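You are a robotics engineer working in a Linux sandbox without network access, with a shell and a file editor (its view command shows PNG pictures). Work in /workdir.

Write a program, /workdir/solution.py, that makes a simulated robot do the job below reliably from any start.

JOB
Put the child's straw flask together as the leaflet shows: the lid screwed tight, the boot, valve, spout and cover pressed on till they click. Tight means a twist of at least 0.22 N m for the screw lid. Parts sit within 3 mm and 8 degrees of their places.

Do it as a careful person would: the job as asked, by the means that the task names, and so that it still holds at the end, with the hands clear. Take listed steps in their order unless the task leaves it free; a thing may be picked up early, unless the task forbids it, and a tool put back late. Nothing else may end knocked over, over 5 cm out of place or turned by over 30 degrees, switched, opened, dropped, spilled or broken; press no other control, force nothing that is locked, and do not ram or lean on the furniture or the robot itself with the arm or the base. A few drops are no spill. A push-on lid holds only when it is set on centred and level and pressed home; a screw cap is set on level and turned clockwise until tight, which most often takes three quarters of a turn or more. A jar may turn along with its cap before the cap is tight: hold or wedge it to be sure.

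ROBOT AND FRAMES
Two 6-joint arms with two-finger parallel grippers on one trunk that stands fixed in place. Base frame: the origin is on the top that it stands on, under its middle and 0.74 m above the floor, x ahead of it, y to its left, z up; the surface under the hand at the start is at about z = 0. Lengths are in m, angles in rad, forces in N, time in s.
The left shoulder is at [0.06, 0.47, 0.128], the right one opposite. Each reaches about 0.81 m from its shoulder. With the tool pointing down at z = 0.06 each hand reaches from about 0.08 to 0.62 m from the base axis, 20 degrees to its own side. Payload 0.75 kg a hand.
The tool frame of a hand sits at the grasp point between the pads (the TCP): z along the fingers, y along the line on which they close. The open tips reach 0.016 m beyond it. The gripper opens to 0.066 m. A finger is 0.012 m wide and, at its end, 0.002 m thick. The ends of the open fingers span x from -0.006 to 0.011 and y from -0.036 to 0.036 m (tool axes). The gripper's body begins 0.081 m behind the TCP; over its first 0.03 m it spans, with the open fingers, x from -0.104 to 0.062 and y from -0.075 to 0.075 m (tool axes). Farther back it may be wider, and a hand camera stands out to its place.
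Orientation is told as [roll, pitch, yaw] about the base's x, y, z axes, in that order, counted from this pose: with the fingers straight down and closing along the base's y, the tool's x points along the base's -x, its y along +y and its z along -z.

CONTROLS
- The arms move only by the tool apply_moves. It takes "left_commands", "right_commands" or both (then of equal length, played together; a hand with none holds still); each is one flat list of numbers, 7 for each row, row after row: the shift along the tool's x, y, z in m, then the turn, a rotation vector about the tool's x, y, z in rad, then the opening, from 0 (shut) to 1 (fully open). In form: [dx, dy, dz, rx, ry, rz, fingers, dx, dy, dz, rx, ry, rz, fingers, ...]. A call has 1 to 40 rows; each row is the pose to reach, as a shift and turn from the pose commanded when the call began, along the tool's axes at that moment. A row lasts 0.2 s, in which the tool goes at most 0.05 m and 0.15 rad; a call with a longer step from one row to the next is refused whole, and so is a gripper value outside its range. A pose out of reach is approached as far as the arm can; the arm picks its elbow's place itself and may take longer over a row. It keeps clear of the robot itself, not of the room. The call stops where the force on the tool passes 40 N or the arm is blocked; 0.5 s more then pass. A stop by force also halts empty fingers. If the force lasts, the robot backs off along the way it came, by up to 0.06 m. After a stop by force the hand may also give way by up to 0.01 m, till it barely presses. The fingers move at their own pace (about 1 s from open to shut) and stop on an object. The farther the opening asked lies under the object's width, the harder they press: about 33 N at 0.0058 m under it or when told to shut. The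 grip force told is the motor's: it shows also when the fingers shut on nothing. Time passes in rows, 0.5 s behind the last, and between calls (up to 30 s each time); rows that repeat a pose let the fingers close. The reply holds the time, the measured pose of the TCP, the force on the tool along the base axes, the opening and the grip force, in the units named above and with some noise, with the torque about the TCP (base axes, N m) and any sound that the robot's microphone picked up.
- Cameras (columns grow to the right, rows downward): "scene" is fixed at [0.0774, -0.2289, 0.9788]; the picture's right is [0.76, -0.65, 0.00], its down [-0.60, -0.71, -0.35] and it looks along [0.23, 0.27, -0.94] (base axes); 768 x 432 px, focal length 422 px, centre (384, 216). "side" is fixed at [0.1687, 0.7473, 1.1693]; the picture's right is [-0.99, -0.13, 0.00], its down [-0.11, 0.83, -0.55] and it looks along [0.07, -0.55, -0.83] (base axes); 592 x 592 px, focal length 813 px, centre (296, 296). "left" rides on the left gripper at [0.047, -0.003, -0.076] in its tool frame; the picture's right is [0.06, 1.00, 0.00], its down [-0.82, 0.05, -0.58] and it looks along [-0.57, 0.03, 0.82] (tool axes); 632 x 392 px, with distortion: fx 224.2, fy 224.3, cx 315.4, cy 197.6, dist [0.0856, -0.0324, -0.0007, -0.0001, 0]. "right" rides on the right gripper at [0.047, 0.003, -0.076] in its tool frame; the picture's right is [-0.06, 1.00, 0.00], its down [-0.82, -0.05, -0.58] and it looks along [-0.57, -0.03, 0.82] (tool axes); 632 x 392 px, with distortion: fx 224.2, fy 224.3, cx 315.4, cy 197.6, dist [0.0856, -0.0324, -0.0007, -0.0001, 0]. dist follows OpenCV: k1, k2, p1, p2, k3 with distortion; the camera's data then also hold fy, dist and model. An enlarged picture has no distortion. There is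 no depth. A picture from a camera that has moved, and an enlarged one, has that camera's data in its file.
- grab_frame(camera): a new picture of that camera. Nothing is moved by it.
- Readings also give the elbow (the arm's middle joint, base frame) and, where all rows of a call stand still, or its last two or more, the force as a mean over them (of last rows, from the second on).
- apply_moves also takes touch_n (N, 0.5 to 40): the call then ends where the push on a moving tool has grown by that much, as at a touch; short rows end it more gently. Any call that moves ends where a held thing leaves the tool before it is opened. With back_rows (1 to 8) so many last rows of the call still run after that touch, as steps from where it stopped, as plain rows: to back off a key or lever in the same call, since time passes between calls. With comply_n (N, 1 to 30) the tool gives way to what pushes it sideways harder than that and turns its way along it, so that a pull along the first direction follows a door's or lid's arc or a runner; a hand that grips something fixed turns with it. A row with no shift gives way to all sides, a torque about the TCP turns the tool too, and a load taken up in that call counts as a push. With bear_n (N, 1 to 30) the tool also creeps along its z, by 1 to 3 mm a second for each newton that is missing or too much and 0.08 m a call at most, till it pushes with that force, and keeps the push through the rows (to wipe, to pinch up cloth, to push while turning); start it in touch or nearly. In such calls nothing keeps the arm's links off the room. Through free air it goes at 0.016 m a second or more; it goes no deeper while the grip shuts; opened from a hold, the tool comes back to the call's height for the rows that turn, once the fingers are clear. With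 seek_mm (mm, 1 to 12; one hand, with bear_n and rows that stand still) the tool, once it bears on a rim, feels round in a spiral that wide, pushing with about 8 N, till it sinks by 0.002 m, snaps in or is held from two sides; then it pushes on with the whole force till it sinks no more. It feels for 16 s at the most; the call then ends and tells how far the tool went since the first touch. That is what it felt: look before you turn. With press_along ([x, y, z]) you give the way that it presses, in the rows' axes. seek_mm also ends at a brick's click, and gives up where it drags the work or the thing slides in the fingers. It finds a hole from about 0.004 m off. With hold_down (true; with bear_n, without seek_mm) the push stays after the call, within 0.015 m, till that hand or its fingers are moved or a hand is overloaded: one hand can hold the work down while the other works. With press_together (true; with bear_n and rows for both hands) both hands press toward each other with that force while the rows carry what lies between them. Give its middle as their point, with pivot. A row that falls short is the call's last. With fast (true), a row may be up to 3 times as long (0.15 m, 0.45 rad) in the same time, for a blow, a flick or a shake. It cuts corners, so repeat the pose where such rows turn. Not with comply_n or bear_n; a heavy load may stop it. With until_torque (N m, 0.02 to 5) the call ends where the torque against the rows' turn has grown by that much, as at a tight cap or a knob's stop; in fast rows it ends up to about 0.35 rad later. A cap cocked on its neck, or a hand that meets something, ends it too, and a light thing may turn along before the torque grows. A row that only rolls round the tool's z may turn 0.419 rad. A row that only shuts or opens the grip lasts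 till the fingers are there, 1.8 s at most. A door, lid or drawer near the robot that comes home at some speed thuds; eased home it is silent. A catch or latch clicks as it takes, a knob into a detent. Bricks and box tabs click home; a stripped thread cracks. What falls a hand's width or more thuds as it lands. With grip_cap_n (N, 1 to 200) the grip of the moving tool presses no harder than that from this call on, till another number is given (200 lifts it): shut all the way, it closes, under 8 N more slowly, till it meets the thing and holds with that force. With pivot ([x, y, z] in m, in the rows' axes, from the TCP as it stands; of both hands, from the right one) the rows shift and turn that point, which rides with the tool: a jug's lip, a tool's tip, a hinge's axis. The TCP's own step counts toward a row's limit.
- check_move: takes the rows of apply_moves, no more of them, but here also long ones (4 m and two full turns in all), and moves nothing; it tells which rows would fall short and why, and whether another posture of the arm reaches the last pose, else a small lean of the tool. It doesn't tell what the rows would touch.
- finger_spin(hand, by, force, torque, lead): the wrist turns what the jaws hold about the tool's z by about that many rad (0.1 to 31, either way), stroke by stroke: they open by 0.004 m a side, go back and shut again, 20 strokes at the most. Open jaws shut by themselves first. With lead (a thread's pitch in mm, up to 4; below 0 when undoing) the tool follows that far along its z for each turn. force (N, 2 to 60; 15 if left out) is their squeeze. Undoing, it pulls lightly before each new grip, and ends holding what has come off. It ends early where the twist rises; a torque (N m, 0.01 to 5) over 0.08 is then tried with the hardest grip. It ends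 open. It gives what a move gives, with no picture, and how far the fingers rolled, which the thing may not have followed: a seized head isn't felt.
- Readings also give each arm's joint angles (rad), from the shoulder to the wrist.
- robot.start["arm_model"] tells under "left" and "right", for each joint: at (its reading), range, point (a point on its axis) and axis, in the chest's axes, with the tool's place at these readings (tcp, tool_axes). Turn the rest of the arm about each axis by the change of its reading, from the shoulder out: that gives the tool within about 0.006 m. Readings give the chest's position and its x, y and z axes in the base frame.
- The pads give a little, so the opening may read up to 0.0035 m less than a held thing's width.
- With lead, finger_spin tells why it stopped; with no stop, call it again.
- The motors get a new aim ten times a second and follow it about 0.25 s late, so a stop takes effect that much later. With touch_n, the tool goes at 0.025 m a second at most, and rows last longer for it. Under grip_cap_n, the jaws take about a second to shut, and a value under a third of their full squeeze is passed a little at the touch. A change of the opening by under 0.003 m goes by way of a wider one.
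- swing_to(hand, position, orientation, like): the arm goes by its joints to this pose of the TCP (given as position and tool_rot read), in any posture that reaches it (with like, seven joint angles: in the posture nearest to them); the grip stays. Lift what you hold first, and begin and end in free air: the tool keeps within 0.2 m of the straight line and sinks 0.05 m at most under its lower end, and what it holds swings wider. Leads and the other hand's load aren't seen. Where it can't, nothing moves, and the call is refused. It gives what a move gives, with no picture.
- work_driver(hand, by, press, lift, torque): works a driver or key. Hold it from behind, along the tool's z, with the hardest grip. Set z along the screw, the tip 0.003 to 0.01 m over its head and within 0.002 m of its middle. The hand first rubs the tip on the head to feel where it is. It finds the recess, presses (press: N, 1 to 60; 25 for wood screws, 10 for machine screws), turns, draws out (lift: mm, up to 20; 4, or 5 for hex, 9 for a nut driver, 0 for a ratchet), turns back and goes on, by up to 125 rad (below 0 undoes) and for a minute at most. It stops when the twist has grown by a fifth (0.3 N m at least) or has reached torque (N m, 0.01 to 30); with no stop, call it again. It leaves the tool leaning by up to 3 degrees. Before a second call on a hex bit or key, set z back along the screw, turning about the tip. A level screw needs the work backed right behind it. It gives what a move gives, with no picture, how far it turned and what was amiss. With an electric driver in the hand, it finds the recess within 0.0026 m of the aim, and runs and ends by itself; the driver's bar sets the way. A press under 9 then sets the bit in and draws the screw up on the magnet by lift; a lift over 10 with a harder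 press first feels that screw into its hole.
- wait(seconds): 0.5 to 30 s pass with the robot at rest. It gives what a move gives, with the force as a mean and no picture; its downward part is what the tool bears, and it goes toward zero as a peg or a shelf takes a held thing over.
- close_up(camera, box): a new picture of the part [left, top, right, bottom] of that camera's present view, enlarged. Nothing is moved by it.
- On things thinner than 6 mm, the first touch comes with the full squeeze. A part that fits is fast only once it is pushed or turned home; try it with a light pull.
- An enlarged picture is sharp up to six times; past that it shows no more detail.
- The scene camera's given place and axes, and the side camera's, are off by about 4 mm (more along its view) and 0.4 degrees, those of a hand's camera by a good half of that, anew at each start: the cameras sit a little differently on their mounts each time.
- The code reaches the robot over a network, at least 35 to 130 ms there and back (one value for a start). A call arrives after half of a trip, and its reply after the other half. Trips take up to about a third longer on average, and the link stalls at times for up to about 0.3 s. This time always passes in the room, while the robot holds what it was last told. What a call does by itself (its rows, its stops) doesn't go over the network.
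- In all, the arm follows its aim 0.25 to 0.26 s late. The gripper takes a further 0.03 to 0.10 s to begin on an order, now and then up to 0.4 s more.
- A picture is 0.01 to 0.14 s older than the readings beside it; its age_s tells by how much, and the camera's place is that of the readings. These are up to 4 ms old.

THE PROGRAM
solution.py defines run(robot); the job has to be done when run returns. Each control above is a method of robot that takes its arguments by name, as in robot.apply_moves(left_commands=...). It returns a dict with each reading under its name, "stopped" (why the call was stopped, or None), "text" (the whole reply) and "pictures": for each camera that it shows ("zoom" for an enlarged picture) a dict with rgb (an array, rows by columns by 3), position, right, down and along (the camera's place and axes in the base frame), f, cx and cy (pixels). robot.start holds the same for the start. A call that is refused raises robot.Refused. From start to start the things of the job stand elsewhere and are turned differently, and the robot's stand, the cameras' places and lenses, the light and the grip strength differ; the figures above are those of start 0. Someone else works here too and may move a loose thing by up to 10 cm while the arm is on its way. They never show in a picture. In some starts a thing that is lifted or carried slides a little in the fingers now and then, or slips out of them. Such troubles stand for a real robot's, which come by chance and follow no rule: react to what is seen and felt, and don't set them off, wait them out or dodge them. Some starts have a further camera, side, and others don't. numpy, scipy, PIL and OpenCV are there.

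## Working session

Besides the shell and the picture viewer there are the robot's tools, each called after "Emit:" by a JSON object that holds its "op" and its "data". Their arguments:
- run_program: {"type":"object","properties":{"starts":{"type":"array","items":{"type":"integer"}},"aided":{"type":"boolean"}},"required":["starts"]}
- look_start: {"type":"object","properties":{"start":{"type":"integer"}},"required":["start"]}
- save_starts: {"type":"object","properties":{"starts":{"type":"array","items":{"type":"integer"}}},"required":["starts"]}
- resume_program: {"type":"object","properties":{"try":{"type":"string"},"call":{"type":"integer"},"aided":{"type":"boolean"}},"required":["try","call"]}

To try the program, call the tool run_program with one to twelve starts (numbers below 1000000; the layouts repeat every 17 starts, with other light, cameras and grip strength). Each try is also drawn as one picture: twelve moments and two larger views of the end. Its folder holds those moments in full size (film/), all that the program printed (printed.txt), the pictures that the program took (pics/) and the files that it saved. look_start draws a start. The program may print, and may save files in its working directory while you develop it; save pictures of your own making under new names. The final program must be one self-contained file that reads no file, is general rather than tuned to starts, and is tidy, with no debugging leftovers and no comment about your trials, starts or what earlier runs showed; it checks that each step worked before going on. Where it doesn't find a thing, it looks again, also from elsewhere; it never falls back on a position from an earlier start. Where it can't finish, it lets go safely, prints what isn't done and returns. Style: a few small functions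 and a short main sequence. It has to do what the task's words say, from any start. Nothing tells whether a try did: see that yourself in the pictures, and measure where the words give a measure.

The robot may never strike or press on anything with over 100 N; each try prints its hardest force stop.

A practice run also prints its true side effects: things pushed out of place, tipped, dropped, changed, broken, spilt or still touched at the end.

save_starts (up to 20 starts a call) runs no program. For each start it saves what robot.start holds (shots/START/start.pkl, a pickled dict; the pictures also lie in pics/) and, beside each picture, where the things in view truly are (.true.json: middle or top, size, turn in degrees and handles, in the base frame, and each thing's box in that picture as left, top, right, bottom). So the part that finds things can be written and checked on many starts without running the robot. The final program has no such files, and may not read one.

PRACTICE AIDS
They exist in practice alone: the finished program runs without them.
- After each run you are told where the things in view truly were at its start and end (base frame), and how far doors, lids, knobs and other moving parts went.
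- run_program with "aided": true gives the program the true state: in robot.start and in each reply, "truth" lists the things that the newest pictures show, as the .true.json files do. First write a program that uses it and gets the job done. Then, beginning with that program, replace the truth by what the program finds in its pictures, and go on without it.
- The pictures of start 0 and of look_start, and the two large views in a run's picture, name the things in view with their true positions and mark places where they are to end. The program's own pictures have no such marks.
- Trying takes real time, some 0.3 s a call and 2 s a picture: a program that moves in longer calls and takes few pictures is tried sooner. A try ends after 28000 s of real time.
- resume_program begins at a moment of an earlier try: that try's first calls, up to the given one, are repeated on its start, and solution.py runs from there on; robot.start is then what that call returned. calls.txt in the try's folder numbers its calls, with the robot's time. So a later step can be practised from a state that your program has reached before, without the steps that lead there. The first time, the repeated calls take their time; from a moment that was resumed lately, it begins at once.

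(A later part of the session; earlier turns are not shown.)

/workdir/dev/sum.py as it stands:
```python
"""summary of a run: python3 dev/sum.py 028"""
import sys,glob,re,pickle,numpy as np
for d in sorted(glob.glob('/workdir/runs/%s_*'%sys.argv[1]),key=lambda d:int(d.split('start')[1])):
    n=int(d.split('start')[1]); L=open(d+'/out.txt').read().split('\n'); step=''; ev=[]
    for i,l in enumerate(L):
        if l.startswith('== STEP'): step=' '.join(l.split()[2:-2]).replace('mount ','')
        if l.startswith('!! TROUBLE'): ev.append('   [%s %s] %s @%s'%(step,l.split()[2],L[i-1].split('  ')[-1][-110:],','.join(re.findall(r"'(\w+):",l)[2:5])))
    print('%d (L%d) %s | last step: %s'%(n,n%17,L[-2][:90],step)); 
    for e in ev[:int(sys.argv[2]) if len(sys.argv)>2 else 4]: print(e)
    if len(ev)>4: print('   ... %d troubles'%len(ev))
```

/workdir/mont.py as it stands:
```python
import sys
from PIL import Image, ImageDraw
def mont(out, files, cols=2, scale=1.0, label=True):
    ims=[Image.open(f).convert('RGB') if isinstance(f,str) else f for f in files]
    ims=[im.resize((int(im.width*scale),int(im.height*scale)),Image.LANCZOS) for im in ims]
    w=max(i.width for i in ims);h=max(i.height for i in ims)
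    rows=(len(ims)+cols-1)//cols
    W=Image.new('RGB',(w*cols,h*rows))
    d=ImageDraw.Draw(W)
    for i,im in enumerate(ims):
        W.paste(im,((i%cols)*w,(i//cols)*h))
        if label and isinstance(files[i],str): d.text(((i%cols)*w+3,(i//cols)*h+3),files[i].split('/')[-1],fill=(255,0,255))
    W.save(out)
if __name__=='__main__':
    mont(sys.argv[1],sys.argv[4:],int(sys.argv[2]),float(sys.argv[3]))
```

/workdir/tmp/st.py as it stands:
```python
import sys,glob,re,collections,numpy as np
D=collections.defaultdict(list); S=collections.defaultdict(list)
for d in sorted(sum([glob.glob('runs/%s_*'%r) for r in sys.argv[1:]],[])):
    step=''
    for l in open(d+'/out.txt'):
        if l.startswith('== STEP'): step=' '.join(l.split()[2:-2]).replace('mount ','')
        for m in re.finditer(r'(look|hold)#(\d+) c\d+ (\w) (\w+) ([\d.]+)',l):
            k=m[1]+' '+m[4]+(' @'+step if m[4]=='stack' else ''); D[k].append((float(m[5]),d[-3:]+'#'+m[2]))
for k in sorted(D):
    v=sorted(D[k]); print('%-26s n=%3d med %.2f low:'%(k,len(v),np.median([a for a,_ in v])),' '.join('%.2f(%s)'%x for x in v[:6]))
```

```bash
cd /workdir && python3 dev/sum.py 029 10; python3 tmp/st.py 029 | cut -c1-130
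```

```text
4 (L4) END 341 calls 1075 s real 70 cpu | last step: finish
   [lid c152] the lid is not where it was @fetch,pick,close_on
6 (L6) END 340 calls 1119 s real 67 cpu | last step: finish
10 (L10) END 354 calls 1100 s real 63 cpu | last step: finish
11 (L11) END 335 calls 1099 s real 55 cpu | last step: finish
12 (L12) END 321 calls 1171 s real 47 cpu | last step: finish
13 (L13) END 324 calls 1119 s real 49 cpu | last step: finish
14 (L14) END 350 calls 1219 s real 65 cpu | last step: finish
102 (L0) END 326 calls 780 s real 84 cpu | last step: finish
   [ring c56] the ring is not where it was @fetch,move_aside,move
   [ring c99] the ring is not where it was @fetch,pick,close_on
   [ring c143] the ring is not where it was @fetch,pick,close_on
   [ring c188] the ring is not where it was @fetch,pick,close_on
   [ring c214] the ring is not where it was @fetch,pick,close_on
   [ring c253] the ring is not where it was @fetch,pick,close_on
   [ring c278] the ring is not where it was @fetch,pick,close_on
   [ring c321] the ring is not where it was @fetch,pick,close_on
   ... 8 troubles
103 (L1) END 367 calls 1194 s real 64 cpu | last step: finish
   [seal c125] the seal is not where it was @fetch,move_aside,move
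110 (L8) END 327 calls 1141 s real 56 cpu | last step: finish
hold cover                 n= 26 med 0.99 low: 0.97(110#88) 0.97(t12#82) 0.98(103#96) 0.98(t12#85) 0.98(t14#89) 0.99(102#112)
hold flask                 n= 23 med 0.93 low: 0.83(t10#18) 0.83(t10#21) 0.86(t13#24) 0.88(rt4#21) 0.88(rt6#16) 0.88(t13#21)
hold lid                   n= 39 med 0.90 low: 0.78(t10#49) 0.79(t10#46) 0.85(110#57) 0.86(t13#46) 0.87(t12#40) 0.87(t12#43)
hold ring                  n= 33 med 0.85 low: 0.66(t10#24) 0.75(t14#25) 0.75(t14#31) 0.78(110#24) 0.78(t14#28) 0.79(103#24)
hold seal                  n= 30 med 0.78 low: 0.68(t14#36) 0.69(t13#41) 0.70(rt6#38) 0.72(rt6#36) 0.73(110#40) 0.74(103#44)
hold spout                 n= 18 med 0.97 low: 0.95(103#89) 0.95(103#92) 0.96(t13#81) 0.96(t14#79) 0.96(t14#82) 0.97(rt4#89)
hold stack @flask          n=  8 med 0.91 low: 0.85(rt6#13) 0.87(t11#18) 0.89(t14#13) 0.90(103#12) 0.91(110#15) 0.92(rt4#15)
hold straw                 n= 31 med 0.97 low: 0.00(t11#69) 0.00(t11#70) 0.00(t11#72) 0.00(t11#73) 0.89(t11#75) 0.94(rt4#76)
hold valve                 n= 18 med 0.98 low: 0.96(103#85) 0.97(103#82) 0.97(rt4#79) 0.97(rt4#82) 0.97(rt6#68) 0.97(t12#68)
look cover                 n= 34 med 0.98 low: 0.93(t14#85) 0.96(102#91) 0.96(rt6#80) 0.96(t12#81) 0.97(102#121) 0.97(102#57)
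look flask                 n= 26 med 0.92 low: 0.84(rt6#15) 0.88(103#13) 0.88(t14#17) 0.89(110#17) 0.89(rt4#17) 0.90(103#14)
look lid                   n= 22 med 0.86 low: 0.12(rt4#44) 0.13(rt4#42) 0.21(rt4#43) 0.83(t10#44) 0.84(110#42) 0.84(t13#45)
look ring                  n= 48 med 0.83 low: 0.00(102#38) 0.00(102#93) 0.05(102#150) 0.06(102#20) 0.06(102#86) 0.11(102#113)
look seal                  n= 28 med 0.82 low: 0.05(103#36) 0.14(103#35) 0.17(103#34) 0.77(t14#35) 0.78(t14#34) 0.79(103#40)
look spout                 n= 18 med 0.98 low: 0.96(rt4#84) 0.96(t14#77) 0.96(t14#78) 0.98(103#87) 0.98(103#88) 0.98(110#76)
look stack @cover          n= 18 med 0.84 low: 0.75(t14#87) 0.77(t14#88) 0.79(t13#89) 0.80(rt4#94) 0.82(103#97) 0.82(rt6#84)
look stack @find_lid_peg   n= 22 med 0.85 low: 0.76(t14#58) 0.81(rt6#54) 0.81(t14#59) 0.82(110#58) 0.82(t12#53) 0.82(t12#55)
look stack @flask          n= 36 med 0.88 low: 0.74(t14#21) 0.82(103#10) 0.84(t14#20) 0.85(103#11) 0.85(rt4#19) 0.85(t14#12)
look stack @lid            n= 29 med 0.78 low: 0.53(t14#46) 0.65(t14#45) 0.65(t14#47) 0.66(t14#49) 0.68(110#45) 0.69(103#53)
look stack @ring           n= 27 med 0.88 low: 0.56(rt6#29) 0.73(rt4#31) 0.76(rt4#29) 0.76(t14#29) 0.76(t14#32) 0.78(rt6#27)
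look stack @screw_lid      n= 56 med 0.80 low: 0.65(103#65) 0.68(103#63) 0.68(t10#54) 0.68(t10#55) 0.70(rt4#63) 0.71(t11#53)
look stack @seal           n= 27 med 0.77 low: 0.58(t14#37) 0.65(t12#34) 0.65(t14#40) 0.67(103#45) 0.67(rt6#34) 0.69(t14#38)
look stack @spout          n= 27 med 0.83 low: 0.73(t14#83) 0.74(rt4#88) 0.74(rt6#79) 0.75(t10#82) 0.75(t14#80) 0.76(rt6#77)
look stack @straw          n= 41 med 0.84 low: 0.55(t14#64) 0.59(t10#65) 0.62(rt6#60) 0.73(110#64) 0.76(t11#67) 0.78(rt4#72)
look stack @valve          n= 27 med 0.84 low: 0.72(t14#74) 0.76(t12#70) 0.78(103#83) 0.79(103#86) 0.79(110#75) 0.79(t14#76)
look straw                 n= 19 med 0.98 low: 0.87(rt6#57) 0.93(rt4#67) 0.95(rt4#69) 0.95(t14#60) 0.97(110#61) 0.97(rt4#68)
look valve                 n= 18 med 0.97 low: 0.94(110#69) 0.96(t10#71) 0.96(t12#66) 0.96(t13#72) 0.97(103#80) 0.97(103#81)
```

```bash
cd /workdir && sed -n '/STEP mount ring/,$p' runs/029_start102/out.txt | head -62 | cut -c1-200; grep -A14 "STEP mount straw" runs/029_start11/out.txt | cut -c1-170;  grep -A6 "hold#69" runs/029_start11/out.txt | cut -c1-170
```

```text
== STEP mount ring c43 t=49
 travel c43 r need 2
 look#17 c46 l ring 0.86 [-17.1,0.6,2.3,-28.0,19.8] s39 chi 3.1
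 look#18 c48 l ring 0.32 [-3.2,-7.2,-21.0,-0.9,0.8] s7
 look#19 c50 l ring 0.13 [-2.6,18.9,0.5,-0.0,1.3] s11
 look#20 c52 l ring 0.06 [-2.9,3.0,8.4,24.0,-7.0] s4
 spot#21 c54 left ring 0.10/0.10 at [165.0,335.0] dz -4 up 1.0
 spot#22 c55 left ring 0.34/0.15 at [114.0,356.0] dz -29 up 1.0
 spot#23 c56 left ring 0.49/0.49 at [148.0,442.0] dz 10 up 1.0
the ring is not where it was
!! TROUBLE c56 ['attempt:1775', 'mount:1637', 'fetch:1483', 'move_aside:1446', 'move:1430', 'pick:1395', 'close_on:1385', 'approach:1368']
   truth boot(197,-149,0) ring(75,366,0) seal(420,178,0) straw(464,-258,5) flask(197,-149,4) lid(291,205,0) valve(495,148,0) spout(236,92,0) cover(316,21,0)
 spot#24 c63 scene stack 0.94/0.94 at [205.0,-148.0] dz -2 up 1.0
 spot#25 c64 scene ring 0.11/0.11 at [165.0,335.0] dz 27 up 1.0
 spot#26 c65 scene ring 0.73/0.73 at [89.0,363.0] dz -12 up 1.0
 spot#27 c66 scene ring 0.88/0.88 at [333.0,20.0] dz 15 up 1.0
 spot#28 c67 scene seal 0.96/0.96 at [434.0,174.0] dz 9 up 1.0
 spot#29 c68 scene lid 0.86/0.86 at [305.0,201.0] dz -4 up 1.0
 spot#30 c69 scene straw 0.88/0.88 at [477.0,-262.0] dz -40 up 1.0
 spot#31 c70 scene valve 0.86/0.86 at [509.0,144.0] dz -13 up 1.0
 spot#32 c71 scene spout 0.90/0.90 at [249.0,88.0] dz -11 up 1.0
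 spot#33 c72 scene cover 0.97/0.97 at [329.0,17.0] dz -4 up 1.0
 look#34 c74 r cover 0.98 [-2.2,0.1,-1.0,-0.7,0.8] s22 chi 1.0
 look#35 c76 r cover 0.99 [-0.7,0.2,-1.2,-0.6,0.6] s4 chi 7.3
  settle x7 last [-0.9,-0.5,-1.0]
 SHUT c83 right cover [328.0,17.0,-0.0] pitch 0.15 q6 0.1 F[-0.5, -2.1, 2.6] T[-0.07, 0.14, 0.0] open 54.0 grip 32 snap 
 hold#36 c85 r cover 1.00 [2.0,-0.5,1.3,1.0,-2.3] s12
  settle x2 last [0.0,0.7,0.0]
 look#37 c91 r ring 0.26 [-14.1,-7.7,-7.8,25.3,0.3] s21
 look#38 c93 r ring 0.00 [0.0,0.0,0.0,0.0,0.0] s21
 spot#39 c95 right ring 0.00/0.00 at [328.0,17.0] dz 0 up 1.0
 spot#40 c96 right ring 0.34/0.14 at [671.0,22.0] dz 7 up 1.0
 spot#41 c97 right ring 0.39/0.19 at [726.0,128.0] dz -2 up 1.0
 spot#42 c98 right ring 0.32/0.14 at [707.0,-15.0] dz -24 up 1.0
 spot#43 c99 right ring 0.17/0.16 at [370.0,-143.0] dz -11 up 1.0
the ring is not where it was
!! TROUBLE c99 ['attempt:1775', 'mount:1637', 'fetch:1482', 'pick:1395', 'close_on:1385', 'approach:1368']
   truth boot(197,-149,0) ring(75,366,0) seal(420,178,0) straw(464,-258,5) flask(197,-149,4) lid(291,205,0) valve(495,148,0) spout(236,92,0) cover(371,-136,0)
 spot#44 c107 scene stack 0.94/0.94 at [210.0,-152.0] dz -2 up 1.0
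 spot#45 c108 scene ring 0.03/0.03 at [328.0,17.0] dz -1 up 1.0
 spot#46 c109 scene ring 0.71/0.71 at [89.0,363.0] dz -12 up 1.0
 spot#47 c110 scene ring 0.77/0.77 at [392.0,-142.0] dz -23 up 1.0
 spot#48 c111 scene ring 0.36/0.16 at [600.0,11.0] dz -23 up 1.0
 spot#49 c112 scene ring 0.67/0.67 at [307.0,208.0] dz 25 up 1.0
 spot#50 c113 scene seal 0.93/0.93 at [434.0,174.0] dz 9 up 1.0
 spot#51 c114 scene lid 0.87/0.87 at [305.0,201.0] dz -3 up 1.0
 spot#52 c115 scene straw 0.89/0.89 at [477.0,-263.0] dz -42 up 1.0
 spot#53 c116 scene valve 0.86/0.86 at [509.0,144.0] dz -8 up 1.0
 spot#54 c117 scene spout 0.89/0.89 at [248.0,88.0] dz -12 up 1.0
 spot#55 c118 scene cover 0.98/0.98 at [380.0,-141.0] dz -4 up 1.0
 look#56 c120 r cover 0.98 [-4.1,-1.4,-0.7,-0.4,-0.9] s20 chi 0.9
 look#57 c122 r cover 0.97 [0.6,-0.3,0.4,0.7,-0.7] s4 chi 2.4
  settle x6 last [-0.9,-0.8,1.6]
 SHUT c128 right cover [381.0,-141.0,-0.0] pitch 0.01 q6 0.0 F[0.4, -0.9, 4.2] T[0.08, 0.1, 0.03] open 54.0 grip 32 snap 
 hold#58 c130 r cover 0.99 [0.1,-0.0,0.6,-5.1,-2.0] s12
  settle x1 last [0.1,1.2,-1.2]
 look#59 c135 r ring 0.22 [-7.0,-26.6,-7.0,12.7,21.8] s20
 look#60 c137 r ring 0.17 [5.2,-21.0,-23.0,-0.1,-0.1] s20
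 spot#61 c139 right ring 0.19/-0.01 at [392.0,-142.0] dz -36 up 1.0
 spot#62 c140 right ring 0.27/0.07 at [818.0,210.0] dz -10 up 1.0
 spot#63 c141 right ring 0.35/0.11 at [690.0,-9.0] dz -31 up 1.0
 spot#64 c142 right ring 0.32/0.12 at [703.0,137.0] dz -9 up 1.0
== STEP mount straw c220 t=375
 look#61 c222 r straw 0.98 [7.2,9.3,-7.8,9.3,-34.4] s21 chi 12.5
 look#62 c224 r straw 0.99 [3.3,1.4,-2.4,7.0,-18.0] s6 chi 4.8
  settle x4 last [0.5,0.4,-0.7]
 SHUT c228 right straw [278.0,-347.0,3.0] pitch 0.04 q6 0.1 F[-1.3, -0.5, 3.7] T[0.01, 0.03, 0.0] open 10.0 grip 32 popsnap 
 hold#63 c230 r straw 0.99 [-2.6,-4.7,0.5,-41.8,6.3] s12
 look#64 c231 r stack 0.84 [-0.9,-1.8,0.2,-1.9,-0.7] s14 chi 0.3
 look#65 c233 r stack 0.91 [0.1,0.9,0.2,0.5,1.9] s5 chi 1.1
 hold#66 c235 r straw 0.98 [-0.5,-0.3,-0.5,-2.4,-1.0] s12
 look#67 c236 r stack 0.76 [1.4,1.2,0.4,7.4,-11.2] s4 chi 39.1
  settle x5 last [0.1,-0.1,-1.4]
 lower c241 0.137 [0.5,0.8,1.2] F[2.1, 4.2, 2.1] T[-0.08, 0.01, 0.02] open 10.0 grip 34  
 lower c242 0.031 [-0.4,-0.6,-0.5] F[0.4, 0.9, 1.7] T[-0.12, 0.05, 0.03] open 10.0 grip 33  
 look#68 c246 r stack 0.81 [0.5,0.4,-0.2,1.4,-2.4] s14 chi 0.3
 hold#69 c247 r straw 0.00 [0.0,0.0,0.0,0.0,0.0] s8
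 hold#69 c247 r straw 0.00 [0.0,0.0,0.0,0.0,0.0] s8
 hold#70 c248 r straw 0.00 [0.0,0.0,0.0,0.0,0.0] s20
 look#71 c250 r stack 0.86 [-0.3,0.1,0.7,0.9,0.2] s5 chi 1.2
 hold#72 c251 r straw 0.00 [0.0,0.0,0.0,0.0,0.0] s8
 hold#73 c252 r straw 0.00 [0.0,0.0,0.0,0.0,0.0] s20
 look#74 c254 r stack 0.85 [-0.2,-0.3,0.1,-0.1,-1.4] s4 chi 0.9
 hold#75 c255 r straw 0.89 [1.7,0.4,-4.2,-1.0,4.3] s8
```

```bash
cd /workdir && ls runs/029_start102/film | head -20; rm -f tmp/a.png; python3 mont.py tmp/a.png 3 0.8 runs/029_start102/v/022.jpg runs/029_start102/v/026.jpg runs/029_start102/v/027.jpg runs/029_start11/v/069.jpg runs/029_start11/v/072.jpg runs/029_start11/v/075.jpg; grep -h "sits" runs/029_*/out.txt | sort | awk '{printf "%s;", $0} END{print ""}' | tr -s ' ' | sed 's/sits //g' | cut -c1-1500; grep -h " peg " runs/029_*/out.txt | tr -d '\n'
```

```text
00_0s.png
01_19s.png
02_49s.png
03_75s.png
04_109s.png
05_149s.png
06_191s.png
07_256s.png
08_323s.png
09_370s.png
10_416s.png
11_424s.png
 lid [ 0.1 0.8 -1.6] 0.1; lid [ 0.1 -0. -0.9] 0.1; lid [ 0.2 0.3 -1. ] 0.5; lid [ 0.2 -0.4 -0.6] 0.1; lid [ 0.4 0.9 -2. ] 0.3; lid [ 0.5 0.3 -0.4] 0.2; lid [ 0.6 0.4 -1.4] 0.1; lid [ 0.6 -0.2 -1.4] 0.6; lid [ 0.8 0.8 -0.9] 0.4; lid [ 2.7 -2.2 -1. ] 0.4; lid [-0. 0.4 -1.6] 0.4; lid [-0. -0.6 -1. ] 0.4; lid [-0.1 -0.3 -2.3] 0.4; lid [-0.1 -0.9 0.3] 0.4; lid [-0.2 0.4 -0.3] 0.2; lid [-0.5 0.6 -1.4] 0.8; lid [-0.6 0.4 -0.7] 0.4; lid [-0.6 0.5 -0.9] 0.4; lid [-6.1 4.4 -0.9] 0.3; lid [-6.9 5.2 0.9] 0.4; lid [0.3 1.1 0. ] 0.1; ring [ 0.1 0.6 -0.3] 0.2; ring [ 0.2 0. -0.4] 0.1; ring [ 0.6 -0.3 -0.4] 0.3; ring [ 1. -0.4 -0.5] 0.9; ring [-0. 0.9 -0.5] 0.2; ring [-0.2 -0.1 -0.4] 0.2; ring [-0.2 -0.6 -0.3] 0.2; ring [-0.3 0.3 -0.4] 0.3; ring [-0.9 0.3 -0.4] 0.4; seal [-0.2 -0.8 1.4] 0.3; seal [-0.3 -0.1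 1.5] 0.3; seal [-0.3 -0.3 0. ] 1.2; seal [-0.4 0.5 0.3] 1.3; seal [-0.4 -0.8 1.2] 0.3; seal [-0.6 -0.8 1.3] 0.2; seal [-0.9 0.1 0.2] 1.2; seal [-1.1 -0.9 1.2] 0.3; seal [1.8 0. 1.3] 0.3; straw [ 0.1 1.5 -0.4] 0.3; straw [ 0.2 2. -0.3] 0.2; straw [ 0.5 1. -0.9] 0.3; straw [ 0.6 0. -0.8] 0.2; straw [ 0.6 1.4 -0.4] 0.4; straw [ 0.9 1.3 -0.5] 0.3; straw [ 1. 1.2 -0.5] 0.2; straw [ 1. 1.3 -0.4] 0.2; straw [-0.2 1.2 -0.8] 0.3;
  peg 58 0.75 0.45  peg 58 0.87 0.34  peg 56 0.91 0.43  peg 102 0.88 0.32  peg 322 0.86 0.46  peg 320 0.84 0.31  peg 8 0.65 0.51  peg 18 0.77 0.28  peg 340 0.65 0.64  peg 338 0.84 0.38  peg 338 0.79 0.23  peg 166 0.62 0.59  peg 190 0.84 0.4  peg 190 0.84 0.22  peg 132 0.92 0.46  peg 138 0.86 0.44  peg 352 0.93 0.49  peg 350 0.79 0.27  peg 344 0.9 0.33  peg 340 0.86 0.19
```

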